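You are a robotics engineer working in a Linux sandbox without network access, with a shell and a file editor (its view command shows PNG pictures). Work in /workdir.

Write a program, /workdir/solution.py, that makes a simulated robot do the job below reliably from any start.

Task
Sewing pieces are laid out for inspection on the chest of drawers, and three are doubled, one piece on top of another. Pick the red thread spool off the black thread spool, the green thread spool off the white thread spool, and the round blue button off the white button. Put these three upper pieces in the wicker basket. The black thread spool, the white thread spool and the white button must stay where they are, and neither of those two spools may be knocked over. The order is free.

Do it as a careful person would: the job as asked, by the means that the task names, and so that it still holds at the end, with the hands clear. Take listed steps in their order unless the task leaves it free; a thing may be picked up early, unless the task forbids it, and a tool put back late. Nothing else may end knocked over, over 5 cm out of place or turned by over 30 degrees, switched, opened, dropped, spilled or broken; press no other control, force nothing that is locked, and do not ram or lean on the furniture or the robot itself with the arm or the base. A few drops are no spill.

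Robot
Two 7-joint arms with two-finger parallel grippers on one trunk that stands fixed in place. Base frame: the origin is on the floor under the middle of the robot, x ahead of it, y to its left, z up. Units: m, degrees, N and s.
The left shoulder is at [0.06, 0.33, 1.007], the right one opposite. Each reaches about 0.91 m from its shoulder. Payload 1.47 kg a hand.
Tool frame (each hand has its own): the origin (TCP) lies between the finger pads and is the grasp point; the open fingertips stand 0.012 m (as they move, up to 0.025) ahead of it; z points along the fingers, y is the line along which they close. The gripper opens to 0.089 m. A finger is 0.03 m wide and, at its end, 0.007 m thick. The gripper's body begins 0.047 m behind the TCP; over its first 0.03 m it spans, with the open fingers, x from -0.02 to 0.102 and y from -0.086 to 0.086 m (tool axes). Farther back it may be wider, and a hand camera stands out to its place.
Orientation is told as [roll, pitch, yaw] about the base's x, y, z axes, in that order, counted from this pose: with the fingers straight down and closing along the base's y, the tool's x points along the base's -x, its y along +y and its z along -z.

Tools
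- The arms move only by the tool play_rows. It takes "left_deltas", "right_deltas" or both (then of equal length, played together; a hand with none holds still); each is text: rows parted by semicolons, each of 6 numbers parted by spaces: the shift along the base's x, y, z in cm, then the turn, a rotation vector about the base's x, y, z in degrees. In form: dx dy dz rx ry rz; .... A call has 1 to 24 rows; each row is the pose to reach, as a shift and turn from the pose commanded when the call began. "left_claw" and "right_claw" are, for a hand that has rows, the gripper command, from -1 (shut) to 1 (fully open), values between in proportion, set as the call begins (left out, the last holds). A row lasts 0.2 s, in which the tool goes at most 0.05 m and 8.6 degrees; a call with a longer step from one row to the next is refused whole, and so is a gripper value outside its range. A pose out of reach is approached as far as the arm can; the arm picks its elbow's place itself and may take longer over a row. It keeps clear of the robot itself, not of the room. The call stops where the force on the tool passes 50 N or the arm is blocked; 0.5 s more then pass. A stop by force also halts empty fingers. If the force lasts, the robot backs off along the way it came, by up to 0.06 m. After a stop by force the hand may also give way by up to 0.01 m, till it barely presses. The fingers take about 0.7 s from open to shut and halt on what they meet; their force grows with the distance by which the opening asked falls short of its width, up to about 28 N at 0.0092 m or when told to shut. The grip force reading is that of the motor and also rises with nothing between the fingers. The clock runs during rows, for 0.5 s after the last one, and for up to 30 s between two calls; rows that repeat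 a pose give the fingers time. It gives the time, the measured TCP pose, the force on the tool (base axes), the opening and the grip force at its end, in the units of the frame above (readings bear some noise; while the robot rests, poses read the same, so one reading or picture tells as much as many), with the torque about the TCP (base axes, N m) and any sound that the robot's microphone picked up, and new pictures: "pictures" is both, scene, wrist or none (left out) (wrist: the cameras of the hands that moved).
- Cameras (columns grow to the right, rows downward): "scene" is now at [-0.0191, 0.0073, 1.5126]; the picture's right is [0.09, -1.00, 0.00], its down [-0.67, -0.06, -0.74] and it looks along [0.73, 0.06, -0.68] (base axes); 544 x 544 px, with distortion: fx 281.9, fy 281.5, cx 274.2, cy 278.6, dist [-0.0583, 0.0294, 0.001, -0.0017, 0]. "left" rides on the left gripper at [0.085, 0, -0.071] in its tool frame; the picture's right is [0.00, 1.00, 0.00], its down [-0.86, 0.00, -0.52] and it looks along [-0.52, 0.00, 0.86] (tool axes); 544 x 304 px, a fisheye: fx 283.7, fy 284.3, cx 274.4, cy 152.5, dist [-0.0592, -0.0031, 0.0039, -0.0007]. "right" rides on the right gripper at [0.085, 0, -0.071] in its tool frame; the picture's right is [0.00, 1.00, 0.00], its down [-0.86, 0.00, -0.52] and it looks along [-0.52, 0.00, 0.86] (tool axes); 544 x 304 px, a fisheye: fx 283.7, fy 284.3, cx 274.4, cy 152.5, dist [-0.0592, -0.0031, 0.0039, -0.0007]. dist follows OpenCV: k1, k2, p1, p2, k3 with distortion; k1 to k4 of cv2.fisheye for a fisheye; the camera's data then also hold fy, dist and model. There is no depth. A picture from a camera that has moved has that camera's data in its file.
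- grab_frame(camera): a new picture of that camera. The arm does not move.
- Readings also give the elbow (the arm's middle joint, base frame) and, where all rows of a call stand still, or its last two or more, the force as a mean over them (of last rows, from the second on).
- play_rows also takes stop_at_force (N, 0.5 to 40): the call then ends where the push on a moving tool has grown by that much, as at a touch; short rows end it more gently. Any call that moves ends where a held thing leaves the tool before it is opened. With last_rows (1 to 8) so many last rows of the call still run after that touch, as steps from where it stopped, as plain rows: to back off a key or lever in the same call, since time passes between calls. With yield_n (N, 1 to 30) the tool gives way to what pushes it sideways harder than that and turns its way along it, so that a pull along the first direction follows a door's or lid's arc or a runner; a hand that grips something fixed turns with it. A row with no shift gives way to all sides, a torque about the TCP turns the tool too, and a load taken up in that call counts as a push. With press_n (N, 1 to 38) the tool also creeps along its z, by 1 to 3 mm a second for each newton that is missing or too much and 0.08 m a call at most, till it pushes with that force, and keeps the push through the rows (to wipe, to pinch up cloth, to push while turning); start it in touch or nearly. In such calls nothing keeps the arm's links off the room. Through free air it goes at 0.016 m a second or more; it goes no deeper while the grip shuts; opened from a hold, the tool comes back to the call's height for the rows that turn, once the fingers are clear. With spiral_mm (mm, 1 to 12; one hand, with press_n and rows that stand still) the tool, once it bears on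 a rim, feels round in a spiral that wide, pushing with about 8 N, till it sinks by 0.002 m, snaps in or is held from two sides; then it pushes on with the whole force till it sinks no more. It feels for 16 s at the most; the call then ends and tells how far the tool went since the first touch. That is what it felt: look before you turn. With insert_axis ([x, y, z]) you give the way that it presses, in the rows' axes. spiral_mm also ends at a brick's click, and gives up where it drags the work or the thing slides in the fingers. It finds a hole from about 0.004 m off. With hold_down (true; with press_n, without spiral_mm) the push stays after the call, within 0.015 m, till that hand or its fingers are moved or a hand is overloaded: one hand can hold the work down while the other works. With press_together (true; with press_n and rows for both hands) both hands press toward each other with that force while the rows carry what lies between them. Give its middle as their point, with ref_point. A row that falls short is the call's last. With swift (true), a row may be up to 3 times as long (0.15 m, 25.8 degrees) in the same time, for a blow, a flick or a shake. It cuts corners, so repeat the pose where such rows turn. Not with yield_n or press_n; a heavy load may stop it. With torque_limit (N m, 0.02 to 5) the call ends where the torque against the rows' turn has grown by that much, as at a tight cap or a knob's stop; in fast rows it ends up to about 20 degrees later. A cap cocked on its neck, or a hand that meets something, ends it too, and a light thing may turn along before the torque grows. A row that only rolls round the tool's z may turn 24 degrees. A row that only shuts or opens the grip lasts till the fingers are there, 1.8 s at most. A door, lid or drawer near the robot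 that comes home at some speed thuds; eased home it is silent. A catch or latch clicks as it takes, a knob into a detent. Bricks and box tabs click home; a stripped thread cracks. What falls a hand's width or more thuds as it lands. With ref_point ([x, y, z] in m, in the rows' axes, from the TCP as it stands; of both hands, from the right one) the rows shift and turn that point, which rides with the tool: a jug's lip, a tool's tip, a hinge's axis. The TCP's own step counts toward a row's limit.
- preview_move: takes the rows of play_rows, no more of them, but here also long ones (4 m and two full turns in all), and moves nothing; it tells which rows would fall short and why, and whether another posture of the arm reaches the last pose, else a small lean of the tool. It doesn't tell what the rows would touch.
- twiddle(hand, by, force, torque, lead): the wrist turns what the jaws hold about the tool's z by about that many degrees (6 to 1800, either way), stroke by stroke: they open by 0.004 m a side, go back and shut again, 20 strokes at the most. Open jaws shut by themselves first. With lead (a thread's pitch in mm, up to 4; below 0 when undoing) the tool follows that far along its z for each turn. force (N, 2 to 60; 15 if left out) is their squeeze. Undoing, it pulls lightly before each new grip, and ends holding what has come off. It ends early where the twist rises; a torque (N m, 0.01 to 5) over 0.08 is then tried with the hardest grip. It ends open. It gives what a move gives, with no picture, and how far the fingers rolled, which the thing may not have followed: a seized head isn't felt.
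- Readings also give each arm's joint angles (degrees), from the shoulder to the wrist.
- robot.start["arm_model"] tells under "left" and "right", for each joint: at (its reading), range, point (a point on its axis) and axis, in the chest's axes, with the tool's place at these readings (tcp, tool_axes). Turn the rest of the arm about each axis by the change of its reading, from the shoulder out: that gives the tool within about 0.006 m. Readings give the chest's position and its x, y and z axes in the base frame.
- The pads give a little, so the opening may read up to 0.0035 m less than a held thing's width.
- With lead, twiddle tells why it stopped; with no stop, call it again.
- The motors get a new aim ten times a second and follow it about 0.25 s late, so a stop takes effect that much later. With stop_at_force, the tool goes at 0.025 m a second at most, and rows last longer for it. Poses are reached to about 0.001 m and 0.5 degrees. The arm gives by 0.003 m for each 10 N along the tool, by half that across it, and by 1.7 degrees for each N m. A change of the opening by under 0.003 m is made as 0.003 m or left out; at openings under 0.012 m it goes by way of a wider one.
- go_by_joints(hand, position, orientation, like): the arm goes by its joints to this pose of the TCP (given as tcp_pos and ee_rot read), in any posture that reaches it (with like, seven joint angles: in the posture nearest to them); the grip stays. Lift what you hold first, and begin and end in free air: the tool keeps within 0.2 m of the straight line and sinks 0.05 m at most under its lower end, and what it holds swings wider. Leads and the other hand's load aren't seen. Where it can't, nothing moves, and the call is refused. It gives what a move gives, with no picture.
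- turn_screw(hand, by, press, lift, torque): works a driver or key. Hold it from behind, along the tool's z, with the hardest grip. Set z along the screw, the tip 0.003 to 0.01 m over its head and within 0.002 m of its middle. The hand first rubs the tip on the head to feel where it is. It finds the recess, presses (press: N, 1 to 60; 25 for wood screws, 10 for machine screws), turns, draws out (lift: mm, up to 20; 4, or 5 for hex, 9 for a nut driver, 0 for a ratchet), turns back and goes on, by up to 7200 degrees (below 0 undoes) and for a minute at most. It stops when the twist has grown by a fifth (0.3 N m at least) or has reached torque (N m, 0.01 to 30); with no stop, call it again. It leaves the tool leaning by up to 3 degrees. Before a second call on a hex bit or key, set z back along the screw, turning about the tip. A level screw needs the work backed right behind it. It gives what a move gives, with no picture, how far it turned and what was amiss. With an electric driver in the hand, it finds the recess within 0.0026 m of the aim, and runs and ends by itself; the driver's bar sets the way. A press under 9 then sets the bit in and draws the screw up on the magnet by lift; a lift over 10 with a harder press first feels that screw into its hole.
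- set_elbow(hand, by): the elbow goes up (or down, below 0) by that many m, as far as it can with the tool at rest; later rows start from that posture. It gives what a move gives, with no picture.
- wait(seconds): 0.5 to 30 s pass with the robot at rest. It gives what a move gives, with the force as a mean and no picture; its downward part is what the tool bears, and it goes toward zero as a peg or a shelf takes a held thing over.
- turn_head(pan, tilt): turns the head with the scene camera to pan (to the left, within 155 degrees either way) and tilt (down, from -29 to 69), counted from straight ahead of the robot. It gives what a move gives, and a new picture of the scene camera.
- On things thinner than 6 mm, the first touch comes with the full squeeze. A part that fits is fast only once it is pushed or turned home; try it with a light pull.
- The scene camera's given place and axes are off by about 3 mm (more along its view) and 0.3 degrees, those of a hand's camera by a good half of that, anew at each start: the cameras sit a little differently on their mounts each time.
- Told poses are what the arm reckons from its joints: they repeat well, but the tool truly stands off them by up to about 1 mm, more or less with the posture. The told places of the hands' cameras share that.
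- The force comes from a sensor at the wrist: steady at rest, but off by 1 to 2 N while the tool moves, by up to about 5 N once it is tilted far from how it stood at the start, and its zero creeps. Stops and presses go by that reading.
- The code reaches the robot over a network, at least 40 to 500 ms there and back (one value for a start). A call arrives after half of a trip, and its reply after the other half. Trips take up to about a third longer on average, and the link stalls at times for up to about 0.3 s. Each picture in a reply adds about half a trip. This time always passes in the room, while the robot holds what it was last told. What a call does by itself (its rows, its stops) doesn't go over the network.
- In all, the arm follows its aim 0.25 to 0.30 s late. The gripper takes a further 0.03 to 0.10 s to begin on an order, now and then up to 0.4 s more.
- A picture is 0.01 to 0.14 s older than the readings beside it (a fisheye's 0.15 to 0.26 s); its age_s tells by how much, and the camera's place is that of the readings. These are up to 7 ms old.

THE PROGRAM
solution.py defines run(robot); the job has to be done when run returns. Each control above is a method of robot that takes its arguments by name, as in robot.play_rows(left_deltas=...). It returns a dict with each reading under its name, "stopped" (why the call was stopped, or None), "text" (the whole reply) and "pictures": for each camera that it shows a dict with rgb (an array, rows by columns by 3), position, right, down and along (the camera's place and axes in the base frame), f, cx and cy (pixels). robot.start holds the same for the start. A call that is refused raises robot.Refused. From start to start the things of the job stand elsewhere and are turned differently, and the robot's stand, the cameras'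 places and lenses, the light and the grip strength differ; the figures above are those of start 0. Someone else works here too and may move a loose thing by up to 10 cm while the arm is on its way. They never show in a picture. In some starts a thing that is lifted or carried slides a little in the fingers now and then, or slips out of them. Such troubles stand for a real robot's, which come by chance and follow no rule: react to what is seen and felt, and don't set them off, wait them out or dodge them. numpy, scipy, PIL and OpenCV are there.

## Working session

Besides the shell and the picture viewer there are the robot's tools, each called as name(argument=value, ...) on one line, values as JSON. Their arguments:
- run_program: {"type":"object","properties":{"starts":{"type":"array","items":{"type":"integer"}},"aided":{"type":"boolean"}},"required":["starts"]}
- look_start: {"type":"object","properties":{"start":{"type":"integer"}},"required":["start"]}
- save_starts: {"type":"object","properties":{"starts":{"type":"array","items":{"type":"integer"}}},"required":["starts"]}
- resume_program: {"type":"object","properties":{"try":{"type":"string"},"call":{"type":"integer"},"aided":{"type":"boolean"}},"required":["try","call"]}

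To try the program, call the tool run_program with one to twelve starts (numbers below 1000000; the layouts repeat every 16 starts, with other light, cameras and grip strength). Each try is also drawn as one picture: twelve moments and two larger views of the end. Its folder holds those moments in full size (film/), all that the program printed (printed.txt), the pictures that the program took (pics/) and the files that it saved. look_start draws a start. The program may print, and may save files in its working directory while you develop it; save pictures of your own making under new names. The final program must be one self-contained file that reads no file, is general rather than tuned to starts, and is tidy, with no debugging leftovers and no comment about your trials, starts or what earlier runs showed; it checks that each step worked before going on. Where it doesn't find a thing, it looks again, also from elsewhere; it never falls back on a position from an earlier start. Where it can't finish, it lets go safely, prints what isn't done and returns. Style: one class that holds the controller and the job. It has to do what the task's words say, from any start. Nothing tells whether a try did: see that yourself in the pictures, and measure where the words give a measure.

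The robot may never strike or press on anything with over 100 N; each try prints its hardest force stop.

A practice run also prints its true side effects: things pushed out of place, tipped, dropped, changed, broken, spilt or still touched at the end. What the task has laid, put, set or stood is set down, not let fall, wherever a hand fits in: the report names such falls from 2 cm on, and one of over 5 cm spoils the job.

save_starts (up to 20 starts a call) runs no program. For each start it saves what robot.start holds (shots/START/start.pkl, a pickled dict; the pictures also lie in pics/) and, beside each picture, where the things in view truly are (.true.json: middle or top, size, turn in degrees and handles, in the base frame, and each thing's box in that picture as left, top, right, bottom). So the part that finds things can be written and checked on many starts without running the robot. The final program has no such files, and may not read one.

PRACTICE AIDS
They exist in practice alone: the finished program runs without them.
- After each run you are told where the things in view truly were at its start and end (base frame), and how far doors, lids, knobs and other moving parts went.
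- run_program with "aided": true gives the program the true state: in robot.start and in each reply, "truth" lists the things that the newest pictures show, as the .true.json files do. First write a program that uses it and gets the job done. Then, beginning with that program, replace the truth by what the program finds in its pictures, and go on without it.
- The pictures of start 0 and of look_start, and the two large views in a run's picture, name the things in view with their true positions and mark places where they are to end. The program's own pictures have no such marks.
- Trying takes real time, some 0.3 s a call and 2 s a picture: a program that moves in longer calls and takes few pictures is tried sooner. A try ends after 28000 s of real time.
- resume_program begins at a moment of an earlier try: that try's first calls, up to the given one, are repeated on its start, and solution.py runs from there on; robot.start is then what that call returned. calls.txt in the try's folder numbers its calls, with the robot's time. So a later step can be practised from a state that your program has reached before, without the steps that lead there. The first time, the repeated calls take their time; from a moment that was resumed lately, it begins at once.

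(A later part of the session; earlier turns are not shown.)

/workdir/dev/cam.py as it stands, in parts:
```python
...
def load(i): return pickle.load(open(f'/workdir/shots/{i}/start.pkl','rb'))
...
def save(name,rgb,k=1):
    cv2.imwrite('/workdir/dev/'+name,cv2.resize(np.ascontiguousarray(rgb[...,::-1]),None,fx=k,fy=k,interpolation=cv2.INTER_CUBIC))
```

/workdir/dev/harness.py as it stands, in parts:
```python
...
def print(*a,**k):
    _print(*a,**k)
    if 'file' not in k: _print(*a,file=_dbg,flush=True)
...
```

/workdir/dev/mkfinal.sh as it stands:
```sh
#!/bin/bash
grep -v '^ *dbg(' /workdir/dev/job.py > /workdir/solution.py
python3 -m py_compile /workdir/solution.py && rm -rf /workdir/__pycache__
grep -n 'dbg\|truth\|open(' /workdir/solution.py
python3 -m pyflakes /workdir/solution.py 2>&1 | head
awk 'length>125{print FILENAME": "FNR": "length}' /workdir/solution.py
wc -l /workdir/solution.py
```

resume_program(try="034_start124", call=37)

```text
start 124: the program ran to its end; ended at 110 s after 6 calls; force stops 0; side effects: thread is still touched; picture: runs/039_start124/film.png
truly, at the start (base frame, m): button middle [0.513, -0.15, 0.955], turned 180.0 degrees; peg basket middle [0.653, 0.15, 0.99], turned 6.0 degrees; thread spool middle [0.633, -0.13, 1.014], turned 180.0 degrees; thread spool middle [0.633, -0.23, 1.014], turned 180.0 degrees; thread spool middle [0.633, -0.13, 0.971], turned -180.0 degrees; thread spool middle [0.633, -0.23, 0.971], turned -180.0 degrees; clothes peg middle [0.601, 0.185, 0.963], turned -174.0 degrees; clothes peg middle [0.606, 0.168, 0.963], turned -176.0 degrees; sprung jaw of the clothes peg middle [0.595, 0.191, 0.963], turned to -0.0 degrees (shut 0.0, open 16.0); sprung jaw of the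 clothes peg middle [0.599, 0.175, 0.963], turned to -0.0 degrees (shut 0.0, open 16.0); sprung jaw of the clothes peg middle [0.606, 0.106, 0.963], turned to -0.0 degrees (shut 0.0, open 16.0); clothes peg middle [0.613, 0.1, 0.963], turned -172.0 degrees; sprung jaw of the clothes peg middle [0.606, 0.089, 0.963], turned to -0.0 degrees (shut 0.0, open 16.0); clothes peg middle [0.612, 0.152, 0.963], turned -174.0 degrees; sprung jaw of the clothes peg middle [0.606, 0.158, 0.963], turned to -0.0 degrees (shut 0.0, open 16.0); clothes peg middle [0.612, 0.083, 0.963], turned -174.0 degrees
truly, at the end (base frame, m): button middle [0.629, 0.146, 0.97], turned 165.0 degrees; peg basket middle [0.653, 0.15, 0.99], turned 6.0 degrees; thread spool middle [0.645, 0.148, 1.071], turned 65.0 degrees; thread spool middle [0.633, -0.23, 1.014], turned 180.0 degrees; thread spool middle [0.633, -0.13, 0.971], turned 180.0 degrees; thread spool middle [0.633, -0.23, 0.971], turned -180.0 degrees; button middle [0.513, -0.15, 0.952], turned -180.0 degrees; sprung jaw of the clothes peg middle [0.62, 0.134, 0.963], turned to -0.0 degrees (shut 0.0, open 16.0); clothes peg middle [0.614, 0.141, 0.963], turned 5.0 degrees; clothes peg middle [0.614, 0.124, 0.963], turned 8.0 degrees; sprung jaw of the clothes peg middle [0.621, 0.118, 0.963], turned to -0.0 degrees (shut 0.0, open 16.0); clothes peg middle [0.612, 0.151, 0.963], turned -174.0 degrees; sprung jaw of the clothes peg middle [0.605, 0.157, 0.963], turned to -0.0 degrees (shut 0.0, open 16.0); sprung jaw of the clothes peg middle [0.606, 0.106, 0.963], turned to -0.0 degrees (shut 0.0, open 16.0); clothes peg middle [0.606, 0.168, 0.963], turned -176.0 degrees; clothes peg middle [0.613, 0.1, 0.963], turned -172.0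 degrees
truly, parts that move: sprung jaw of the clothes peg turns from 0 (shut) to 16 (open) degrees: -0 at the start, -0 to -0 on the way, -0 at the end; sprung jaw of the clothes peg turns from 0 (shut) to 16 (open) degrees: -0 at the start, -0 to -0 on the way, -0 at the end; sprung jaw of the clothes peg turns from 0 (shut) to 16 (open) degrees: -0 at the start, -0 to -0 on the way, -0 at the end; sprung jaw of the clothes peg turns from 0 (shut) to 16 (open) degrees: -0 at the start, -0 to -0 on the way, -0 at the end; sprung jaw of the clothes peg turns from 0 (shut) to 16 (open) degrees: -0 at the start, -0 to -0 on the way, -0 at the end; sprung jaw of the clothes peg turns from 0 (shut) to 16 (open) degrees: -0 at the start, -0 to -0 on the way, -0 at the end; sprung jaw of the clothes peg turns from 0 (shut) to 16 (open) degrees: -0 at the start, -0 to -0 on the way, -0 at the end; sprung jaw of the clothes peg turns from 0 (shut) to 16 (open) degrees: -0 at the start, -0 to -0 on the way, -0 at the end
[175.5, -61.4, -91.8, 63.9, -63.4, 65.2, 0.5] [0.3209, -0.2978, 1.146] [0.6379, 0.1395, 1.0874]
0.04 104.5 [175.4, -60.0, -93.7, 64.2, -61.2, 64.1, -0.1] [0.3191, -0.2979, 1.15] [0.6382, 0.1388, 1.0877] 0.0453 None
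0.04 105.6 [175.4, -60.1, -93.7, 64.1, -61.2, 64.1, -0.1] [0.3191, -0.2979, 1.15] [0.6382, 0.1388, 1.0877] 0.0453 None
0.04 106.7 [175.4, -60.1, -93.7, 64.1, -61.2, 64.1, -0.1] [0.3191, -0.2979, 1.15] [0.6382, 0.1388, 1.0877] 0.0453 None
-0.12 107.8 [175.3, -61.0, -92.1, 64.1, -62.9, 64.9, 0.3] [0.321, -0.2991, 1.147] [0.6381, 0.1388, 1.0879] 0.0453 None
-0.04 108.9 [175.4, -62.3, -90.3, 63.9, -65.0, 66.0, 0.8] [0.3229, -0.2981, 1.1428] [0.6382, 0.1389, 1.0877] 0.0453 None
-0.04 110.0 [175.4, -62.2, -90.3, 63.9, -65.0, 66.0, 0.8] [0.3229, -0.2981, 1.1428] [0.6382, 0.1388, 1.0878] 0.0453 None
```

```bash
cd /workdir && cp dev/job_033.py dev/job.py && bash dev/mkfinal.sh; cmp solution.py dev/solution_033.py && cmp solution.py runs/034_start124/solution.py && echo "final file restored"
```

```text
python3.13: No module named pyflakes
916 /workdir/solution.py
final file restored
```

run_program(starts=[136,137,138,139,140,141,142,143,144,145,146,147], aided=false)

```text
start 136: the program ran to its end; ended at 120 s after 48 calls; force stops 0; side effects: none; picture: runs/040_start136/film.png
truly, at the start (base frame, m): button middle [0.57, -0.023, 0.955], turned 180.0 degrees; peg basket middle [0.589, 0.168, 0.99], turned 178.0 degrees; thread spool middle [0.69, -0.003, 1.014], turned 180.0 degrees; thread spool middle [0.69, -0.103, 1.014], turned 180.0 degrees; thread spool middle [0.69, -0.003, 0.971], turned 180.0 degrees; thread spool middle [0.69, -0.103, 0.971], turned -180.0 degrees; clothes peg middle [0.542, 0.209, 0.963], turned 179.0 degrees; sprung jaw of the clothes peg middle [0.536, 0.216, 0.963], turned to -0.0 degrees (shut 0.0, open 16.0); sprung jaw of the clothes peg middle [0.535, 0.114, 0.963], turned to -0.0 degrees (shut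 0.0, open 16.0); clothes peg middle [0.541, 0.107, 0.963], turned 179.0 degrees; clothes peg middle [0.547, 0.226, 0.963], turned 177.0 degrees; sprung jaw of the clothes peg middle [0.551, 0.174, 0.963], turned to -0.0 degrees (shut 0.0, open 16.0); clothes peg middle [0.545, 0.181, 0.963], turned 1.0 degrees; sprung jaw of the clothes peg middle [0.541, 0.233, 0.963], turned to -0.0 degrees (shut 0.0, open 16.0); clothes peg middle [0.544, 0.147, 0.963], turned 1.0 degrees; sprung jaw of the clothes peg middle [0.551, 0.191, 0.963], turned to -0.0 degrees (shut 0.0, open 16.0)
truly, at the end (base frame, m): button middle [0.618, 0.169, 0.97], turned 147.0 degrees; peg basket middle [0.589, 0.168, 0.99], turned 178.0 degrees; thread spool middle [0.561, 0.165, 0.989], turned -131.0 degrees; thread spool middle [0.651, 0.201, 0.989], turned -142.0 degrees; thread spool middle [0.69, -0.003, 0.971], turned 180.0 degrees; thread spool middle [0.69, -0.103, 0.971], turned 180.0 degrees; button middle [0.57, -0.023, 0.952], turned -180.0 degrees; lint roller middle [0.577, -0.379, 0.976], turned -80.0 degrees; roll of the lint roller middle [0.586, -0.432, 0.976], turned to -0.0 degrees (shut 0.0, open 360.0); sprung jaw of the clothes peg middle [0.541, 0.233, 0.963], turned to -0.0 degrees (shut 0.0, open 16.0); clothes peg middle [0.547, 0.226, 0.963], turned 177.0 degrees; sprung jaw of the clothes peg middle [0.536, 0.216, 0.963], turned to -0.0 degrees (shut 0.0, open 16.0); clothes peg middle [0.542, 0.209, 0.963], turned 179.0 degrees; clothes peg middle [0.545, 0.198, 0.963], turned -3.0 degrees; sprung jaw of the clothes peg middle [0.551, 0.191, 0.963], turned to -0.0 degrees (shut 0.0, open 16.0); clothes peg middle [0.545, 0.181, 0.963], turned 1.0 degrees
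truly, parts that move: sprung jaw of the clothes peg turns from 0 (shut) to 16 (open) degrees: -0 at the start, -0 to -0 on the way, -0 at the end; sprung jaw of the clothes peg turns from 0 (shut) to 16 (open) degrees: -0 at the start, -0 to -0 on the way, -0 at the end; sprung jaw of the clothes peg turns from 0 (shut) to 16 (open) degrees: -0 at the start, -0 to -0 on the way, -0 at the end; sprung jaw of the clothes peg turns from 0 (shut) to 16 (open) degrees: -0 at the start, -0 to -0 on the way, -0 at the end; sprung jaw of the clothes peg turns from 0 (shut) to 16 (open) degrees: -0 at the start, -0 to -0 on the way, -0 at the end; roll of the lint roller turns from 0 (shut) to 360 (open) degrees: -0 at the start, -0 to -0 on the way, -0 at the end; sprung jaw of the clothes peg turns from 0 (shut) to 16 (open) degrees: -0 at the start, -0 to -0 on the way, -0 at the end; sprung jaw of the clothes peg turns from 0 (shut) to 16 (open) degrees: -0 at the start, -0 to -0 on the way, -0 at the end
Done: all three upper pieces are in the basket.

start 137: the program ran to its end; ended at 111 s after 46 calls; force stops 0; side effects: none; picture: runs/040_start137/film.png
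truly, at the start (base frame, m): button middle [0.57, -0.074, 0.955], turned 180.0 degrees; peg basket middle [0.647, 0.175, 0.99], turned -161.0 degrees; thread spool middle [0.69, -0.054, 1.014], turned 180.0 degrees; thread spool middle [0.69, -0.154, 1.014], turned 180.0 degrees; thread spool middle [0.69, -0.054, 0.971], turned 180.0 degrees; thread spool middle [0.69, -0.154, 0.971], turned 180.0 degrees; clothes peg middle [0.587, 0.214, 0.963], turned -162.0 degrees; clothes peg middle [0.595, 0.187, 0.963], turned 18.0 degrees; sprung jaw of the clothes peg middle [0.603, 0.183, 0.963], turned to -0.0 degrees (shut 0.0, open 16.0); clothes peg middle [0.601, 0.171, 0.963], turned 22.0 degrees; sprung jaw of the clothes peg middle [0.609, 0.167, 0.963], turned to -0.0 degrees (shut 0.0, open 16.0); sprung jaw of the clothes peg middle [0.616, 0.105, 0.963], turned to -0.0 degrees (shut 0.0, open 16.0)
truly, at the end (base frame, m): button middle [0.647, 0.177, 0.967], turned 165.0 degrees; peg basket middle [0.647, 0.175, 0.99], turned -161.0 degrees; thread spool middle [0.689, 0.195, 0.989], turned 169.0 degrees; thread spool middle [0.598, 0.164, 0.989], turned -160.0 degrees; thread spool middle [0.69, -0.054, 0.971], turned 180.0 degrees; thread spool middle [0.69, -0.154, 0.971], turned 180.0 degrees; button middle [0.57, -0.074, 0.952], turned 180.0 degrees; lint roller middle [0.577, -0.379, 0.976], turned -80.0 degrees; roll of the lint roller middle [0.586, -0.432, 0.976], turned to -0.0 degrees (shut 0.0, open 360.0); clothes peg middle [0.587, 0.214, 0.963], turned -162.0 degrees; sprung jaw of the clothes peg middle [0.581, 0.2, 0.963], turned to -0.0 degrees (shut 0.0, open 16.0); clothes peg middle [0.589, 0.196, 0.963], turned -160.0 degrees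; clothes peg middle [0.595, 0.187, 0.963], turned 18.0 degrees; sprung jaw of the clothes peg middle [0.603, 0.183, 0.963], turned to -0.0 degrees (shut 0.0, open 16.0); clothes peg middle [0.601, 0.171, 0.963], turned 22.0 degrees; sprung jaw of the clothes peg middle [0.609, 0.167, 0.963], turned to -0.0 degrees (shut 0.0, open 16.0)
truly, parts that move: sprung jaw of the clothes peg turns from 0 (shut) to 16 (open) degrees: -0 at the start, -0 to -0 on the way, -0 at the end; sprung jaw of the clothes peg turns from 0 (shut) to 16 (open) degrees: -0 at the start, -0 to -0 on the way, -0 at the end; sprung jaw of the clothes peg turns from 0 (shut) to 16 (open) degrees: -0 at the start, -0 to -0 on the way, -0 at the end; roll of the lint roller turns from 0 (shut) to 360 (open) degrees: -0 at the start, -0 to -0 on the way, -0 at the end; sprung jaw of the clothes peg turns from 0 (shut) to 16 (open) degrees: -0 at the start, -0 to -0 on the way, -0 at the end; sprung jaw of the clothes peg turns from 0 (shut) to 16 (open) degrees: -0 at the start, -0 to -0 on the way, -0 at the end; sprung jaw of the clothes peg turns from 0 (shut) to 16 (open) degrees: -0 at the start, -0 to -0 on the way, -0 at the end; sprung jaw of the clothes peg turns from 0 (shut) to 16 (open) degrees: -0 at the start, -0 to -0 on the way, -0 at the end
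Done: all three upper pieces are in the basket.

start 138: the program ran to its end; ended at 113 s after 46 calls; force stops 0; side effects: none; picture: runs/040_start138/film.png
truly, at the start (base frame, m): button middle [0.57, -0.005, 0.955], turned 180.0 degrees; peg basket middle [0.656, 0.166, 0.99], turned 14.0 degrees; thread spool middle [0.69, 0.015, 1.014], turned 180.0 degrees; thread spool middle [0.69, -0.085, 1.014], turned 180.0 degrees; thread spool middle [0.69, 0.015, 0.971], turned 180.0 degrees; thread spool middle [0.69, -0.085, 0.971], turned -180.0 degrees; sprung jaw of the clothes peg middle [0.592, 0.198, 0.963], turned to -0.0 degrees (shut 0.0, open 16.0); clothes peg middle [0.6, 0.193, 0.963], turned -166.0 degrees; sprung jaw of the clothes peg middle [0.599, 0.183, 0.963], turned to -0.0 degrees (shut 0.0, open 16.0); clothes peg middle [0.607, 0.177, 0.963], turned -168.0 degrees; sprung jaw of the clothes peg middle [0.597, 0.217, 0.963], turned to -0.0 degrees (shut 0.0, open 16.0); clothes peg middle [0.604, 0.212, 0.963], turned -164.0 degrees; sprung jaw of the clothes peg middle [0.608, 0.167, 0.963], turned to -0.0 degrees (shut 0.0, open 16.0); clothes peg middle [0.616, 0.162, 0.963], turned -166.0 degrees; sprung jaw of the clothes peg middle [0.615, 0.116, 0.963], turned to -0.0 degrees (shut 0.0, open 16.0); clothes peg middle [0.623, 0.111, 0.963], turned -164.0 degrees
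truly, at the end (base frame, m): button middle [0.631, 0.161, 0.97], turned -145.0 degrees; peg basket middle [0.656, 0.166, 0.99], turned 14.0 degrees; thread spool middle [0.677, 0.177, 0.989], turned -179.0 degrees; thread spool middle [0.706, 0.184, 0.989], turned -160.0 degrees; thread spool middle [0.69, 0.015, 0.971], turned 180.0 degrees; thread spool middle [0.69, -0.085, 0.971], turned -180.0 degrees; button middle [0.57, -0.005, 0.952], turned -180.0 degrees; lint roller middle [0.577, -0.429, 0.976], turned -80.0 degrees; roll of the lint roller middle [0.586, -0.482, 0.976], turned to -0.0 degrees (shut 0.0, open 360.0); sprung jaw of the clothes peg middle [0.597, 0.217, 0.963], turned to -0.0 degrees (shut 0.0, open 16.0); clothes peg middle [0.604, 0.212, 0.963], turned -164.0 degrees; sprung jaw of the clothes peg middle [0.592, 0.198, 0.963], turned to -0.0 degrees (shut 0.0, open 16.0); clothes peg middle [0.6, 0.193, 0.963], turned -166.0 degrees; sprung jaw of the clothes peg middle [0.599, 0.183, 0.963], turned to -0.0 degrees (shut 0.0, open 16.0); clothes peg middle [0.607, 0.177, 0.963], turned -168.0 degrees; sprung jaw of the clothes peg middle [0.608, 0.167, 0.963], turned to -0.0 degrees (shut 0.0, open 16.0)
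truly, parts that move: sprung jaw of the clothes peg turns from 0 (shut) to 16 (open) degrees: -0 at the start, -0 to -0 on the way, -0 at the end; sprung jaw of the clothes peg turns from 0 (shut) to 16 (open) degrees: -0 at the start, -0 to -0 on the way, -0 at the end; sprung jaw of the clothes peg turns from 0 (shut) to 16 (open) degrees: -0 at the start, -0 to -0 on the way, -0 at the end; sprung jaw of the clothes peg turns from 0 (shut) to 16 (open) degrees: -0 at the start, -0 to -0 on the way, -0 at the end; sprung jaw of the clothes peg turns from 0 (shut) to 16 (open) degrees: -0 at the start, -0 to -0 on the way, -0 at the end; roll of the lint roller turns from 0 (shut) to 360 (open) degrees: -0 at the start, -0 to -0 on the way, -0 at the end; sprung jaw of the clothes peg turns from 0 (shut) to 16 (open) degrees: -0 at the start, -0 to -0 on the way, -0 at the end; sprung jaw of the clothes peg turns from 0 (shut) to 16 (open) degrees: -0 at the start, -0 to -0 on the way, -0 at the end
Done: all three upper pieces are in the basket.

start 139: the program ran to its end; ended at 161 s after 57 calls; force stops 0; side effects: none; picture: runs/040_start139/film.png
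truly, at the start (base frame, m): button middle [0.57, -0.1, 0.955], turned 180.0 degrees; peg basket middle [0.656, 0.187, 0.99], turned 52.0 degrees; thread spool middle [0.69, -0.08, 1.014], turned 180.0 degrees; thread spool middle [0.69, -0.18, 1.014], turned 180.0 degrees; thread spool middle [0.69, -0.08, 0.971], turned 180.0 degrees; thread spool middle [0.69, -0.18, 0.971], turned 180.0 degrees; broken half button middle [0.592, -0.193, 0.952], turned -150.0 degrees; lint roller middle [0.627, -0.379, 0.976], turned -80.0 degrees; button middle [0.69, -0.272, 0.952], turned -80.0 degrees
truly, at the end (base frame, m): button middle [0.659, 0.188, 0.97], turned -153.0 degrees; peg basket middle [0.656, 0.187, 0.99], turned 52.0 degrees; thread spool middle [0.723, 0.205, 0.982], turned -71.0 degrees; thread spool middle [0.629, 0.167, 0.989], turned 154.0 degrees; thread spool middle [0.69, -0.08, 0.971], turned 180.0 degrees; thread spool middle [0.69, -0.18, 0.971], turned 180.0 degrees; button middle [0.57, -0.1, 0.952], turned 180.0 degrees; lint roller middle [0.627, -0.379, 0.976], turned -80.0 degrees; roll of the lint roller middle [0.636, -0.432, 0.976], turned to -0.0 degrees (shut 0.0, open 360.0); clothes peg middle [0.635, 0.262, 0.963], turned 53.0 degrees; sprung jaw of the clothes peg middle [0.644, 0.262, 0.963], turned to -0.0 degrees (shut 0.0, open 16.0); sprung jaw of the clothes peg middle [0.641, 0.242, 0.963], turned to -0.0 degrees (shut 0.0, open 16.0); sprung jaw of the clothes peg middle [0.601, 0.165, 0.963], turned to -0.0 degrees (shut 0.0, open 16.0); sprung jaw of the clothes peg middle [0.656, 0.235, 0.963], turned to -0.0 degrees (shut 0.0, open 16.0); clothes peg middle [0.61, 0.165, 0.963], turned -130.0 degrees; clothes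 peg middle [0.665, 0.235, 0.963], turned -126.0 degrees
truly, parts that move: roll of the lint roller turns from 0 (shut) to 360 (open) degrees: -0 at the start, -0 to -0 on the way, -0 at the end; sprung jaw of the clothes peg turns from 0 (shut) to 16 (open) degrees: -0 at the start, -0 to -0 on the way, -0 at the end; sprung jaw of the clothes peg turns from 0 (shut) to 16 (open) degrees: -0 at the start, -0 to -0 on the way, -0 at the end; sprung jaw of the clothes peg turns from 0 (shut) to 16 (open) degrees: -0 at the start, -0 to -0 on the way, -0 at the end; sprung jaw of the clothes peg turns from 0 (shut) to 16 (open) degrees: -0 at the start, -0 to -0 on the way, -0 at the end; sprung jaw of the clothes peg turns from 0 (shut) to 16 (open) degrees: -0 at the start, -0 to -0 on the way, -0 at the end; sprung jaw of the clothes peg turns from 0 (shut) to 16 (open) degrees: -0 at the start, -0 to -0 on the way, -0 at the end; sprung jaw of the clothes peg turns from 0 (shut) to 16 (open) degrees: -0 at the start, -0 to -0 on the way, -0 at the end
Setback: stopped in row 5 (left hand): the held thing left the tool; the commanded pose is now the measured one
Done: all three upper pieces are in the basket.

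start 140: the program ran to its end; ended at 123 s after 47 calls; force stops 0; side effects: none; picture: runs/040_start140/film.png
truly, at the start (base frame, m): button middle [0.513, -0.15, 0.955], turned 180.0 degrees; peg basket middle [0.653, 0.15, 0.99], turned 6.0 degrees; thread spool middle [0.633, -0.13, 1.014], turned 180.0 degrees; thread spool middle [0.633, -0.23, 1.014], turned 180.0 degrees; thread spool middle [0.633, -0.13, 0.971], turned 180.0 degrees; thread spool middle [0.633, -0.23, 0.971], turned 180.0 degrees; clothes peg middle [0.601, 0.184, 0.963], turned -174.0 degrees; broken half button middle [0.535, -0.243, 0.952], turned -150.0 degrees; clothes peg middle [0.606, 0.168, 0.963], turned -176.0 degrees; sprung jaw of the clothes peg middle [0.595, 0.191, 0.963], turned to -0.0 degrees (shut 0.0, open 16.0); sprung jaw of the clothes peg middle [0.599, 0.174, 0.963], turned to -0.0 degrees (shut 0.0, open 16.0); clothes peg middle [0.612, 0.151, 0.963], turned -174.0 degrees
truly, at the end (base frame, m): button middle [0.629, 0.149, 0.97], turned 167.0 degrees; peg basket middle [0.653, 0.15, 0.99], turned 6.0 degrees; thread spool middle [0.686, 0.154, 0.989], turned -141.0 degrees; thread spool middle [0.563, 0.144, 0.984], turned -130.0 degrees; thread spool middle [0.633, -0.13, 0.971], turned -180.0 degrees; thread spool middle [0.633, -0.23, 0.971], turned 180.0 degrees; button middle [0.513, -0.15, 0.952], turned 180.0 degrees; lint roller middle [0.577, -0.429, 0.976], turned -80.0 degrees; roll of the lint roller middle [0.586, -0.482, 0.976], turned to -0.0 degrees (shut 0.0, open 360.0); broken half button middle [0.535, -0.243, 0.952], turned -150.0 degrees; sprung jaw of the clothes peg middle [0.602, 0.208,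 0.963], turned to -0.0 degrees (shut 0.0, open 16.0); clothes peg middle [0.608, 0.202, 0.963], turned -172.0 degrees; sprung jaw of the clothes peg middle [0.595, 0.191, 0.963], turned to -0.0 degrees (shut 0.0, open 16.0); button middle [0.638, -0.352, 0.952], turned -130.0 degrees; button middle [0.633, -0.322, 0.952], turned -80.0 degrees; clothes peg middle [0.601, 0.184, 0.963], turned -174.0 degrees
truly, parts that move: sprung jaw of the clothes peg turns from 0 (shut) to 16 (open) degrees: -0 at the start, -0 to -0 on the way, -0 at the end; sprung jaw of the clothes peg turns from 0 (shut) to 16 (open) degrees: -0 at the start, -0 to -0 on the way, -0 at the end; roll of the lint roller turns from 0 (shut) to 360 (open) degrees: -0 at the start, -0 to -0 on the way, -0 at the end; sprung jaw of the clothes peg turns from 0 (shut) to 16 (open) degrees: -0 at the start, -0 to -0 on the way, -0 at the end; top chest drawer slides from 0 (shut) to 343 (open) mm: 0 at the start, 0 to 0 on the way, 0 at the end; sprung jaw of the clothes peg turns from 0 (shut) to 16 (open) degrees: -0 at the start, -0 to -0 on the way, -0 at the end; sprung jaw of the clothes peg turns from 0 (shut) to 16 (open) degrees: -0 at the start, -0 to -0 on the way, -0 at the end; sprung jaw of the clothes peg turns from 0 (shut) to 16 (open) degrees: -0 at the start, -0 to -0 on the way, -0 at the end
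Done: all three upper pieces are in the basket.

start 141: the program ran to its end; ended at 131 s after 49 calls; force stops 0; side effects: none; picture: runs/040_start141/film.png
truly, at the start (base frame, m): button middle [0.57, 0.004, 0.955], turned 180.0 degrees; peg basket middle [0.65, 0.194, 0.99], turned 180.0 degrees; thread spool middle [0.69, 0.024, 1.014], turned 180.0 degrees; thread spool middle [0.69, -0.076, 1.014], turned 180.0 degrees; thread spool middle [0.69, 0.024, 0.971], turned 180.0 degrees; thread spool middle [0.69, -0.076, 0.971], turned 180.0 degrees; broken half button middle [0.592, -0.089, 0.952], turned -150.0 degrees; sprung jaw of the clothes peg middle [0.612, 0.165, 0.963], turned to -0.0 degrees (shut 0.0, open 16.0); clothes peg middle [0.606, 0.171, 0.963], turned 2.0 degrees; sprung jaw of the clothes peg middle [0.616, 0.147, 0.963], turned to -0.0 degrees (shut 0.0, open 16.0); clothes peg middle [0.61, 0.154, 0.963], turned 0.0 degrees; clothes peg middle [0.602, 0.233, 0.963], turned -179.0 degrees; sprung jaw of the clothes peg middle [0.613, 0.182, 0.963], turned to -0.0 degrees (shut 0.0, open 16.0); sprung jaw of the clothes peg middle [0.596, 0.24, 0.963], turned to -0.0 degrees (shut 0.0, open 16.0); clothes peg middle [0.608, 0.189, 0.963], turned -1.0 degrees; sprung jaw of the clothes peg middle [0.612, 0.199, 0.963], turned to -0.0 degrees (shut 0.0, open 16.0)
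truly, at the end (base frame, m): button middle [0.623, 0.193, 0.97], turned 147.0 degrees; peg basket middle [0.65, 0.194, 0.99], turned 180.0 degrees; thread spool middle [0.679, 0.197, 0.989], turned -157.0 degrees; thread spool middle [0.556, 0.192, 0.985], turned -125.0 degrees; thread spool middle [0.69, 0.023, 0.971], turned 180.0 degrees; thread spool middle [0.69, -0.077, 0.971], turned 180.0 degrees; button middle [0.57, 0.004, 0.952], turned 180.0 degrees; lint roller middle [0.577, -0.379, 0.976], turned -80.0 degrees; roll of the lint roller middle [0.586, -0.432, 0.976], turned to -0.0 degrees (shut 0.0, open 360.0); sprung jaw of the clothes peg middle [0.601, 0.257, 0.963], turned to -0.0 degrees (shut 0.0, open 16.0); clothes peg middle [0.606, 0.25, 0.963], turned 179.0 degrees; sprung jaw of the clothes peg middle [0.596, 0.24, 0.963], turned to -0.0 degrees (shut 0.0, open 16.0); clothes peg middle [0.602, 0.233, 0.963], turned -179.0 degrees; clothes peg middle [0.606, 0.223, 0.963], turned -1.0 degrees; sprung jaw of the clothes peg middle [0.611, 0.216, 0.963], turned to -0.0 degrees (shut 0.0, open 16.0); clothes peg middle [0.606, 0.206, 0.963], turned 2.0 degrees
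truly, parts that move: sprung jaw of the clothes peg turns from 0 (shut) to 16 (open) degrees: -0 at the start, -0 to -0 on the way, -0 at the end; sprung jaw of the clothes peg turns from 0 (shut) to 16 (open) degrees: -0 at the start, -0 to -0 on the way, -0 at the end; sprung jaw of the clothes peg turns from 0 (shut) to 16 (open) degrees: -0 at the start, -0 to -0 on the way, -0 at the end; sprung jaw of the clothes peg turns from 0 (shut) to 16 (open) degrees: -0 at the start, -0 to -0 on the way, -0 at the end; sprung jaw of the clothes peg turns from 0 (shut) to 16 (open) degrees: -0 at the start, -0 to -0 on the way, -0 at the end; roll of the lint roller turns from 0 (shut) to 360 (open) degrees: -0 at the start, -0 to -0 on the way, -0 at the end; sprung jaw of the clothes peg turns from 0 (shut) to 16 (open) degrees: -0 at the start, -0 to -0 on the way, -0 at the end; sprung jaw of the clothes peg turns from 0 (shut) to 16 (open) degrees: -0 at the start, -0 to -0 on the way, -0 at the end
Done: all three upper pieces are in the basket.

start 142: the program ran to its end; ended at 115 s after 46 calls; force stops 0; side effects: none; picture: runs/040_start142/film.png
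truly, at the start (base frame, m): button middle [0.515, -0.15, 0.955], turned 180.0 degrees; peg basket middle [0.756, 0.119, 0.99], turned 175.0 degrees; thread spool middle [0.635, -0.13, 1.014], turned 180.0 degrees; thread spool middle [0.635, -0.23, 1.014], turned 180.0 degrees; thread spool middle [0.635, -0.13, 0.971], turned 180.0 degrees; thread spool middle [0.635, -0.23, 0.971], turned -180.0 degrees; broken half button middle [0.537, -0.243, 0.952], turned -150.0 degrees; lint roller middle [0.577, -0.429, 0.976], turned -80.0 degrees
truly, at the end (base frame, m): button middle [0.755, 0.09, 0.966], turned -172.0 degrees; peg basket middle [0.756, 0.119, 0.99], turned 175.0 degrees; thread spool middle [0.682, 0.122, 0.989], turned -138.0 degrees; thread spool middle [0.723, 0.119, 0.989], turned -135.0 degrees; thread spool middle [0.635, -0.13, 0.971], turned -180.0 degrees; thread spool middle [0.635, -0.23, 0.971], turned 180.0 degrees; button middle [0.515, -0.15, 0.952], turned -180.0 degrees; lint roller middle [0.577, -0.429, 0.976], turned -80.0 degrees; roll of the lint roller middle [0.586, -0.482, 0.976], turned to -0.0 degrees (shut 0.0, open 360.0); broken half button middle [0.537, -0.243, 0.952], turned -150.0 degrees; button middle [0.64, -0.352, 0.952], turned -130.0 degrees; button middle [0.635, -0.322, 0.952], turned -80.0 degrees; lid middle [0.775, -0.18, 1.16], turned 180.0 degrees; measuring jug middle [0.765, -0.32, 1.022], turned -120.0 degrees; sprung jaw of the clothes peg middle [0.706, 0.17, 0.963], turned to -0.0 degrees (shut 0.0, open 16.0); clothes peg middle [0.712, 0.163, 0.963], turned 176.0 degrees
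truly, parts that move: roll of the lint roller turns from 0 (shut) to 360 (open) degrees: -0 at the start, -0 to -0 on the way, -0 at the end; sprung jaw of the clothes peg turns from 0 (shut) to 16 (open) degrees: -0 at the start, -0 to -0 on the way, -0 at the end; sprung jaw of the clothes peg turns from 0 (shut) to 16 (open) degrees: -0 at the start, -0 to -0 on the way, -0 at the end; top chest drawer slides from 0 (shut) to 343 (open) mm: 0 at the start, 0 to 0 on the way, 0 at the end; sprung jaw of the clothes peg turns from 0 (shut) to 16 (open) degrees: -0 at the start, -0 to -0 on the way, -0 at the end; sprung jaw of the clothes peg turns from 0 (shut) to 16 (open) degrees: -0 at the start, -0 to -0 on the way, -0 at the end; sprung jaw of the clothes peg turns from 0 (shut) to 16 (open) degrees: -0 at the start, -0 to -0 on the way, -0 at the end; sprung jaw of the clothes peg turns from 0 (shut) to 16 (open) degrees: -0 at the start, -0 to -0 on the way, -0 at the end
Done: all three upper pieces are in the basket.

start 143: the program ran to its end; ended at 113 s after 46 calls; force stops 0; side effects: none; picture: runs/040_start143/film.png
truly, at the start (base frame, m): button middle [0.541, -0.05, 0.955], turned 180.0 degrees; peg basket middle [0.705, 0.227, 0.99], turned 114.0 degrees; thread spool middle [0.661, -0.03, 1.014], turned 180.0 degrees; thread spool middle [0.661, -0.13, 1.014], turned 180.0 degrees; thread spool middle [0.661, -0.03, 0.971], turned 180.0 degrees; thread spool middle [0.661, -0.13, 0.971], turned -180.0 degrees; broken half button middle [0.563, -0.143, 0.952], turned -150.0 degrees; lint roller middle [0.577, -0.329, 0.976], turned -80.0 degrees; roll of the lint roller middle [0.586, -0.382, 0.976], turned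 to -0.0 degrees (shut 0.0, open 360.0); button middle [0.661, -0.222, 0.952], turned -80.0 degrees; button middle [0.666, -0.252, 0.952], turned -130.0 degrees
truly, at the end (base frame, m): button middle [0.708, 0.228, 0.97], turned -136.0 degrees; peg basket middle [0.705, 0.227, 0.99], turned 113.0 degrees; thread spool middle [0.719, 0.186, 0.989], turned -146.0 degrees; thread spool middle [0.686, 0.264, 0.989], turned -94.0 degrees; thread spool middle [0.661, -0.03, 0.971], turned 180.0 degrees; thread spool middle [0.661, -0.13, 0.971], turned 180.0 degrees; button middle [0.541, -0.05, 0.952], turned 180.0 degrees; roll of the lint roller middle [0.586, -0.382, 0.976], turned to -0.0 degrees (shut 0.0, open 360.0); lint roller middle [0.577, -0.329, 0.976], turned -80.0 degrees; sprung jaw of the clothes peg middle [0.649, 0.24, 0.963], turned to -0.0 degrees (shut 0.0, open 16.0); clothes peg middle [0.653, 0.248, 0.963], turned -66.0 degrees; sprung jaw of the clothes peg middle [0.663, 0.25, 0.963], turned to -0.0 degrees (shut 0.0, open 16.0); clothes peg middle [0.667, 0.258, 0.963], turned -64.0 degrees; sprung jaw of the clothes peg middle [0.679, 0.257, 0.963], turned to -0.0 degrees (shut 0.0, open 16.0); clothes peg middle [0.683, 0.265, 0.963], turned -68.0 degrees; sprung jaw of the clothes peg middle [0.695, 0.264, 0.963], turned to -0.0 degrees (shut 0.0, open 16.0)
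truly, parts that move: roll of the lint roller turns from 0 (shut) to 360 (open) degrees: -0 at the start, -0 to -0 on the way, -0 at the end; sprung jaw of the clothes peg turns from 0 (shut) to 16 (open) degrees: -0 at the start, -0 to -0 on the way, -0 at the end; sprung jaw of the clothes peg turns from 0 (shut) to 16 (open) degrees: -0 at the start, -0 to -0 on the way, -0 at the end; sprung jaw of the clothes peg turns from 0 (shut) to 16 (open) degrees: -0 at the start, -0 to -0 on the way, -0 at the end; sprung jaw of the clothes peg turns from 0 (shut) to 16 (open) degrees: -0 at the start, -0 to -0 on the way, -0 at the end; sprung jaw of the clothes peg turns from 0 (shut) to 16 (open) degrees: -0 at the start, -0 to -0 on the way, -0 at the end; sprung jaw of the clothes peg turns from 0 (shut) to 16 (open) degrees: -0 at the start, -0 to -0 on the way, -0 at the end; sprung jaw of the clothes peg turns from 0 (shut) to 16 (open) degrees: -0 at the start, -0 to -0 on the way, -0 at the end
Done: all three upper pieces are in the basket.

start 144: the program ran to its end; ended at 119 s after 46 calls; force stops 0; side effects: none; picture: runs/040_start144/film.png
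truly, at the start (base frame, m): button middle [0.537, -0.15, 0.955], turned 180.0 degrees; peg basket middle [0.641, 0.134, 0.99], turned -94.0 degrees; thread spool middle [0.657, -0.13, 1.014], turned 180.0 degrees; thread spool middle [0.657, -0.23, 1.014], turned 180.0 degrees; thread spool middle [0.657, -0.13, 0.971], turned 180.0 degrees; thread spool middle [0.657, -0.23, 0.971], turned 180.0 degrees; broken half button middle [0.559, -0.243, 0.952], turned -150.0 degrees
truly, at the end (base frame, m): peg basket middle [0.641, 0.134, 0.99], turned -94.0 degrees; thread spool middle [0.633, 0.093, 0.989], turned -163.0 degrees; thread spool middle [0.638, 0.178, 0.989], turned -121.0 degrees; thread spool middle [0.657, -0.13, 0.971], turned 180.0 degrees; thread spool middle [0.657, -0.23, 0.971], turned 180.0 degrees; button middle [0.538, -0.15, 0.952], turned 180.0 degrees; lint roller middle [0.577, -0.429, 0.976], turned -80.0 degrees; roll of the lint roller middle [0.586, -0.482, 0.976], turned to -0.0 degrees (shut 0.0, open 360.0); broken half button middle [0.559, -0.243, 0.952], turned -150.0 degrees; sprung jaw of the clothes peg middle [0.588, 0.19, 0.963], turned to -0.0 degrees (shut 0.0, open 16.0); clothes peg middle [0.598, 0.182, 0.963], turned 89.0 degrees; sprung jaw of the clothes peg middle [0.605, 0.187, 0.963], turned to -0.0 degrees (shut 0.0, open 16.0); button middle [0.657, -0.322, 0.952], turned -80.0 degrees; button middle [0.662, -0.352, 0.952], turned -130.0 degrees; sprung jaw of the clothes peg middle [0.614, 0.171, 0.963], turned to -0.0 degrees (shut 0.0, open 16.0); clothes peg middle [0.621, 0.176, 0.963], turned -91.0 degrees
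truly, parts that move: roll of the lint roller turns from 0 (shut) to 360 (open) degrees: -0 at the start, -0 to -0 on the way, -0 at the end; sprung jaw of the clothes peg turns from 0 (shut) to 16 (open) degrees: -0 at the start, -0 to -0 on the way, -0 at the end; sprung jaw of the clothes peg turns from 0 (shut) to 16 (open) degrees: -0 at the start, -0 to -0 on the way, -0 at the end; sprung jaw of the clothes peg turns from 0 (shut) to 16 (open) degrees: -0 at the start, -0 to -0 on the way, -0 at the end; sprung jaw of the clothes peg turns from 0 (shut) to 16 (open) degrees: -0 at the start, -0 to -0 on the way, -0 at the end; sprung jaw of the clothes peg turns from 0 (shut) to 16 (open) degrees: -0 at the start, -0 to -0 on the way, -0 at the end; sprung jaw of the clothes peg turns from 0 (shut) to 16 (open) degrees: -0 at the start, -0 to -0 on the way, -0 at the end; sprung jaw of the clothes peg turns from 0 (shut) to 16 (open) degrees: -0 at the start, -0 to -0 on the way, -0 at the end
Done: all three upper pieces are in the basket.

start 145: the program ran to its end; ended at 126 s after 50 calls; force stops 0; side effects: none; picture: runs/040_start145/film.png
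truly, at the start (base frame, m): button middle [0.57, -0.052, 0.955], turned 180.0 degrees; peg basket middle [0.761, 0.138, 0.99], turned 80.0 degrees; thread spool middle [0.69, -0.032, 1.014], turned 180.0 degrees; thread spool middle [0.69, -0.132, 1.014], turned 180.0 degrees; thread spool middle [0.69, -0.032, 0.971], turned 180.0 degrees; thread spool middle [0.69, -0.132, 0.971], turned 180.0 degrees; broken half button middle [0.592, -0.145, 0.952], turned -150.0 degrees
truly, at the end (base frame, m): button middle [0.795, 0.158, 0.97], turned -152.0 degrees; peg basket middle [0.761, 0.138, 0.99], turned 80.0 degrees; thread spool middle [0.756, 0.138, 0.989], turned -86.0 degrees; thread spool middle [0.782, 0.09, 0.989], turned -162.0 degrees; thread spool middle [0.69, -0.032, 0.971], turned 180.0 degrees; thread spool middle [0.69, -0.132, 0.971], turned 180.0 degrees; button middle [0.569, -0.052, 0.952], turned 180.0 degrees; lint roller middle [0.577, -0.429, 0.976], turned -80.0 degrees; roll of the lint roller middle [0.586, -0.482, 0.976], turned to -0.0 degrees (shut 0.0, open 360.0); broken half button middle [0.592, -0.145, 0.952], turned -150.0 degrees; button middle [0.695, -0.254, 0.952], turned -130.0 degrees; button middle [0.69, -0.224, 0.952], turned -80.0 degrees; clothes peg middle [0.729, 0.184, 0.963], turned -99.0 degrees; thread spool middle [0.79, -0.475, 1.431], turned -60.0 degrees; sprung jaw of the clothes peg middle [0.739, 0.18, 0.963], turned to -0.0 degrees (shut 0.0, open 16.0); clothes peg middle [0.746, 0.185, 0.963], turned -97.0 degrees
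truly, parts that move: roll of the lint roller turns from 0 (shut) to 360 (open) degrees: -0 at the start, -0 to -0 on the way, -0 at the end; sprung jaw of the clothes peg turns from 0 (shut) to 16 (open) degrees: -0 at the start, -0 to -0 on the way, -0 at the end; sprung jaw of the clothes peg turns from 0 (shut) to 16 (open) degrees: -0 at the start, -0 to -0 on the way, -0 at the end; sprung jaw of the clothes peg turns from 0 (shut) to 16 (open) degrees: -0 at the start, -0 to -0 on the way, -0 at the end; sprung jaw of the clothes peg turns from 0 (shut) to 16 (open) degrees: -0 at the start, -0 to -0 on the way, -0 at the end; sprung jaw of the clothes peg turns from 0 (shut) to 16 (open) degrees: -0 at the start, -0 to -0 on the way, -0 at the end; sprung jaw of the clothes peg turns from 0 (shut) to 16 (open) degrees: -0 at the start, -0 to -0 on the way, -0 at the end; sprung jaw of the clothes peg turns from 0 (shut) to 16 (open) degrees: -0 at the start, -0 to -0 on the way, -0 at the end
Done: all three upper pieces are in the basket.

start 146: the program ran to its end; ended at 130 s after 48 calls; force stops 0; side effects: none; picture: runs/040_start146/film.png
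truly, at the start (base frame, m): button middle [0.57, -0.013, 0.955], turned 180.0 degrees; peg basket middle [0.657, 0.157, 0.99], turned 169.0 degrees; thread spool middle [0.69, 0.007, 1.014], turned 180.0 degrees; thread spool middle [0.69, -0.093, 1.014], turned 180.0 degrees; thread spool middle [0.69, 0.007, 0.971], turned 180.0 degrees; thread spool middle [0.69, -0.093, 0.971], turned 180.0 degrees; clothes peg middle [0.6, 0.104, 0.963], turned 170.0 degrees; sprung jaw of the clothes peg middle [0.596, 0.111, 0.963], turned to -0.0 degrees (shut 0.0, open 16.0); sprung jaw of the clothes peg middle [0.614, 0.135, 0.963], turned to -0.0 degrees (shut 0.0, open 16.0); clothes peg middle [0.61, 0.143, 0.963], turned -8.0 degrees; sprung jaw of the clothes peg middle [0.615, 0.118, 0.963], turned to -0.0 degrees (shut 0.0, open 16.0); clothes peg middle [0.61, 0.125, 0.963], turned -11.0 degrees; clothes peg middle [0.617, 0.204, 0.963], turned 170.0 degrees; sprung jaw of the clothes peg middle [0.619, 0.152, 0.963], turned to -0.0 degrees (shut 0.0, open 16.0); clothes peg middle [0.614, 0.16, 0.963], turned -12.0 degrees; sprung jaw of the clothes peg middle [0.612, 0.212, 0.963], turned to -0.0 degrees (shut 0.0, open 16.0)
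truly, at the end (base frame, m): button middle [0.635, 0.164, 0.97], turned 146.0 degrees; peg basket middle [0.657, 0.157, 0.99], turned 169.0 degrees; thread spool middle [0.696, 0.15, 0.989], turned -93.0 degrees; thread spool middle [0.714, 0.118, 0.989], turned 146.0 degrees; thread spool middle [0.69, 0.007, 0.971], turned -180.0 degrees; thread spool middle [0.69, -0.093, 0.971], turned 180.0 degrees; button middle [0.57, -0.013, 0.952], turned 180.0 degrees; lint roller middle [0.577, -0.379, 0.976], turned -80.0 degrees; roll of the lint roller middle [0.586, -0.432, 0.976], turned to -0.0 degrees (shut 0.0, open 360.0); sprung jaw of the clothes peg middle [0.62, 0.228, 0.963], turned to -0.0 degrees (shut 0.0, open 16.0); clothes peg middle [0.625, 0.22, 0.963], turned 168.0 degrees; sprung jaw of the clothes peg middle [0.612, 0.212, 0.963], turned to -0.0 degrees (shut 0.0, open 16.0); clothes peg middle [0.617, 0.204, 0.963], turned 170.0 degrees; clothes peg middle [0.618, 0.193, 0.963], turned -12.0 degrees; sprung jaw of the clothes peg middle [0.623, 0.185, 0.963], turned to -0.0 degrees (shut 0.0, open 16.0); clothes peg middle [0.615, 0.177, 0.963], turned -8.0 degrees
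truly, parts that move: sprung jaw of the clothes peg turns from 0 (shut) to 16 (open) degrees: -0 at the start, -0 to -0 on the way, -0 at the end; sprung jaw of the clothes peg turns from 0 (shut) to 16 (open) degrees: -0 at the start, -0 to -0 on the way, -0 at the end; sprung jaw of the clothes peg turns from 0 (shut) to 16 (open) degrees: -0 at the start, -0 to -0 on the way, -0 at the end; sprung jaw of the clothes peg turns from 0 (shut) to 16 (open) degrees: -0 at the start, -0 to -0 on the way, -0 at the end; sprung jaw of the clothes peg turns from 0 (shut) to 16 (open) degrees: -0 at the start, -0 to -0 on the way, -0 at the end; roll of the lint roller turns from 0 (shut) to 360 (open) degrees: -0 at the start, -0 to -0 on the way, -0 at the end; sprung jaw of the clothes peg turns from 0 (shut) to 16 (open) degrees: -0 at the start, -0 to -0 on the way, -0 at the end; sprung jaw of the clothes peg turns from 0 (shut) to 16 (open) degrees: -0 at the start, -0 to -0 on the way, -0 at the end
Done: all three upper pieces are in the basket.

start 147: the program ran to its end; ended at 141 s after 55 calls; force stops 0; side effects: none; picture: runs/040_start147/film.png
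truly, at the start (base frame, m): button middle [0.532, -0.15, 0.955], turned 180.0 degrees; peg basket middle [0.708, 0.105, 0.99], turned 148.0 degrees; thread spool middle [0.652, -0.13, 1.014], turned 180.0 degrees; thread spool middle [0.652, -0.23, 1.014], turned 180.0 degrees; thread spool middle [0.652, -0.13, 0.971], turned 180.0 degrees; thread spool middle [0.652, -0.23, 0.971], turned 180.0 degrees; broken half button middle [0.554, -0.243, 0.952], turned -150.0 degrees
truly, at the end (base frame, m): button middle [0.688, 0.122, 0.97], turned -100.0 degrees; peg basket middle [0.708, 0.105, 0.99], turned 148.0 degrees; thread spool middle [0.644, 0.146, 0.989], turned -177.0 degrees; thread spool middle [0.725, 0.092, 0.989], turned -107.0 degrees; thread spool middle [0.652, -0.13, 0.971], turned 180.0 degrees; thread spool middle [0.652, -0.23, 0.971], turned 180.0 degrees; button middle [0.532, -0.15, 0.952], turned -180.0 degrees; lint roller middle [0.577, -0.429, 0.976], turned -80.0 degrees; roll of the lint roller middle [0.586, -0.482, 0.976], turned to -0.0 degrees (shut 0.0, open 360.0); broken half button middle [0.554, -0.243, 0.952], turned -150.0 degrees; button middle [0.652, -0.322, 0.952], turned -80.0 degrees; button middle [0.657, -0.352, 0.952], turned -130.0 degrees; sprung jaw of the clothes peg middle [0.687, 0.173, 0.963], turned to -0.0 degrees (shut 0.0, open 16.0); clothes peg middle [0.688, 0.164, 0.963], turned 149.0 degrees; clothes peg middle [0.701, 0.176, 0.963], turned 146.0 degrees; sprung jaw of the clothes peg middle [0.7, 0.185, 0.963], turned to -0.0 degrees (shut 0.0, open 16.0)
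truly, parts that move: roll of the lint roller turns from 0 (shut) to 360 (open) degrees: -0 at the start, -0 to -0 on the way, -0 at the end; sprung jaw of the clothes peg turns from 0 (shut) to 16 (open) degrees: -0 at the start, -0 to -0 on the way, -0 at the end; sprung jaw of the clothes peg turns from 0 (shut) to 16 (open) degrees: -0 at the start, -0 to -0 on the way, -0 at the end; sprung jaw of the clothes peg turns from 0 (shut) to 16 (open) degrees: -0 at the start, -0 to -0 on the way, -0 at the end; sprung jaw of the clothes peg turns from 0 (shut) to 16 (open) degrees: -0 at the start, -0 to -0 on the way, -0 at the end; top chest drawer slides from 0 (shut) to 343 (open) mm: 0 at the start, 0 to 0 on the way, 0 at the end; sprung jaw of the clothes peg turns from 0 (shut) to 16 (open) degrees: -0 at the start, -0 to -0 on the way, -0 at the end; sprung jaw of the clothes peg turns from 0 (shut) to 16 (open) degrees: -0 at the start, -0 to -0 on the way, -0 at the end
Done: all three upper pieces are in the basket.
```

```bash
cd /workdir && python3 - <<'E'
import glob,json,cv2,numpy as np
from PIL import Image
def proj(d,p):
    ax=np.array([d['right'],d['down'],d['along']]); l=((np.array(p)-d['position'])@ax.T).reshape(1,1,3)
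    K=np.array([[d['f'],0,d['cx']],[0,d['fy'],d['cy']],[0,0,1.]]); m=cv2.fisheye if d['model']=='fisheye' else cv2
    return m.projectPoints(l,np.zeros(3),np.zeros(3),K,np.array(d['dist'],float))[0].ravel()
def crop(f,p,r):
    u,v=proj(json.load(open(f[:-3]+'json')),p)
    return Image.open(f).crop((int(u-r),int(v-r*.75),int(u+r),int(v+r*.75))).resize((400,300),Image.LANCZOS)
W=Image.new('RGB',(1200,600))
l=sorted(glob.glob('runs/040_start144/pics/*_left.png')); s=sorted(glob.glob('runs/040_start144/pics/*_scene.png'))
b=[0.641,0.134,0.98]; print(l[-2:],s[-1])
for i,im in enumerate([crop(l[-2],b,170),crop(l[-1],b,90),crop(s[-1],b,50)]): W.paste(im,(400*i,0))
s=sorted(glob.glob('runs/040_start139/pics/*_scene.png')); print(s)
for i,f in enumerate(s[-4:-2]+s[-1:]): W.paste(crop(f,[0.65,0.03,0.98],95),(400*i,300))
W.save('dev/look144.png')
E
cmp solution.py runs/040_start144/solution.py && echo same
```

```text
['runs/040_start144/pics/057_left.png', 'runs/040_start144/pics/061_left.png'] runs/040_start144/pics/061_scene.png
['runs/040_start139/pics/000_scene.png', 'runs/040_start139/pics/002_scene.png', 'runs/040_start139/pics/004_scene.png', 'runs/040_start139/pics/023_scene.png', 'runs/040_start139/pics/035_scene.png', 'runs/040_start139/pics/056_scene.png', 'runs/040_start139/pics/075_scene.png']
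same
```

View /workdir/dev/look144.png

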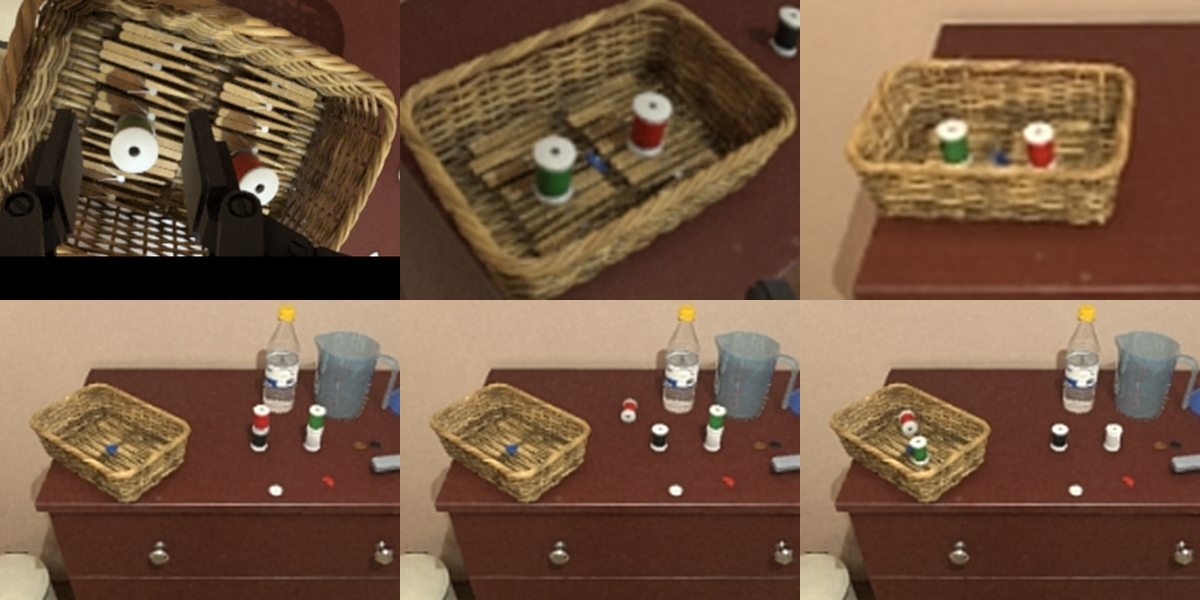

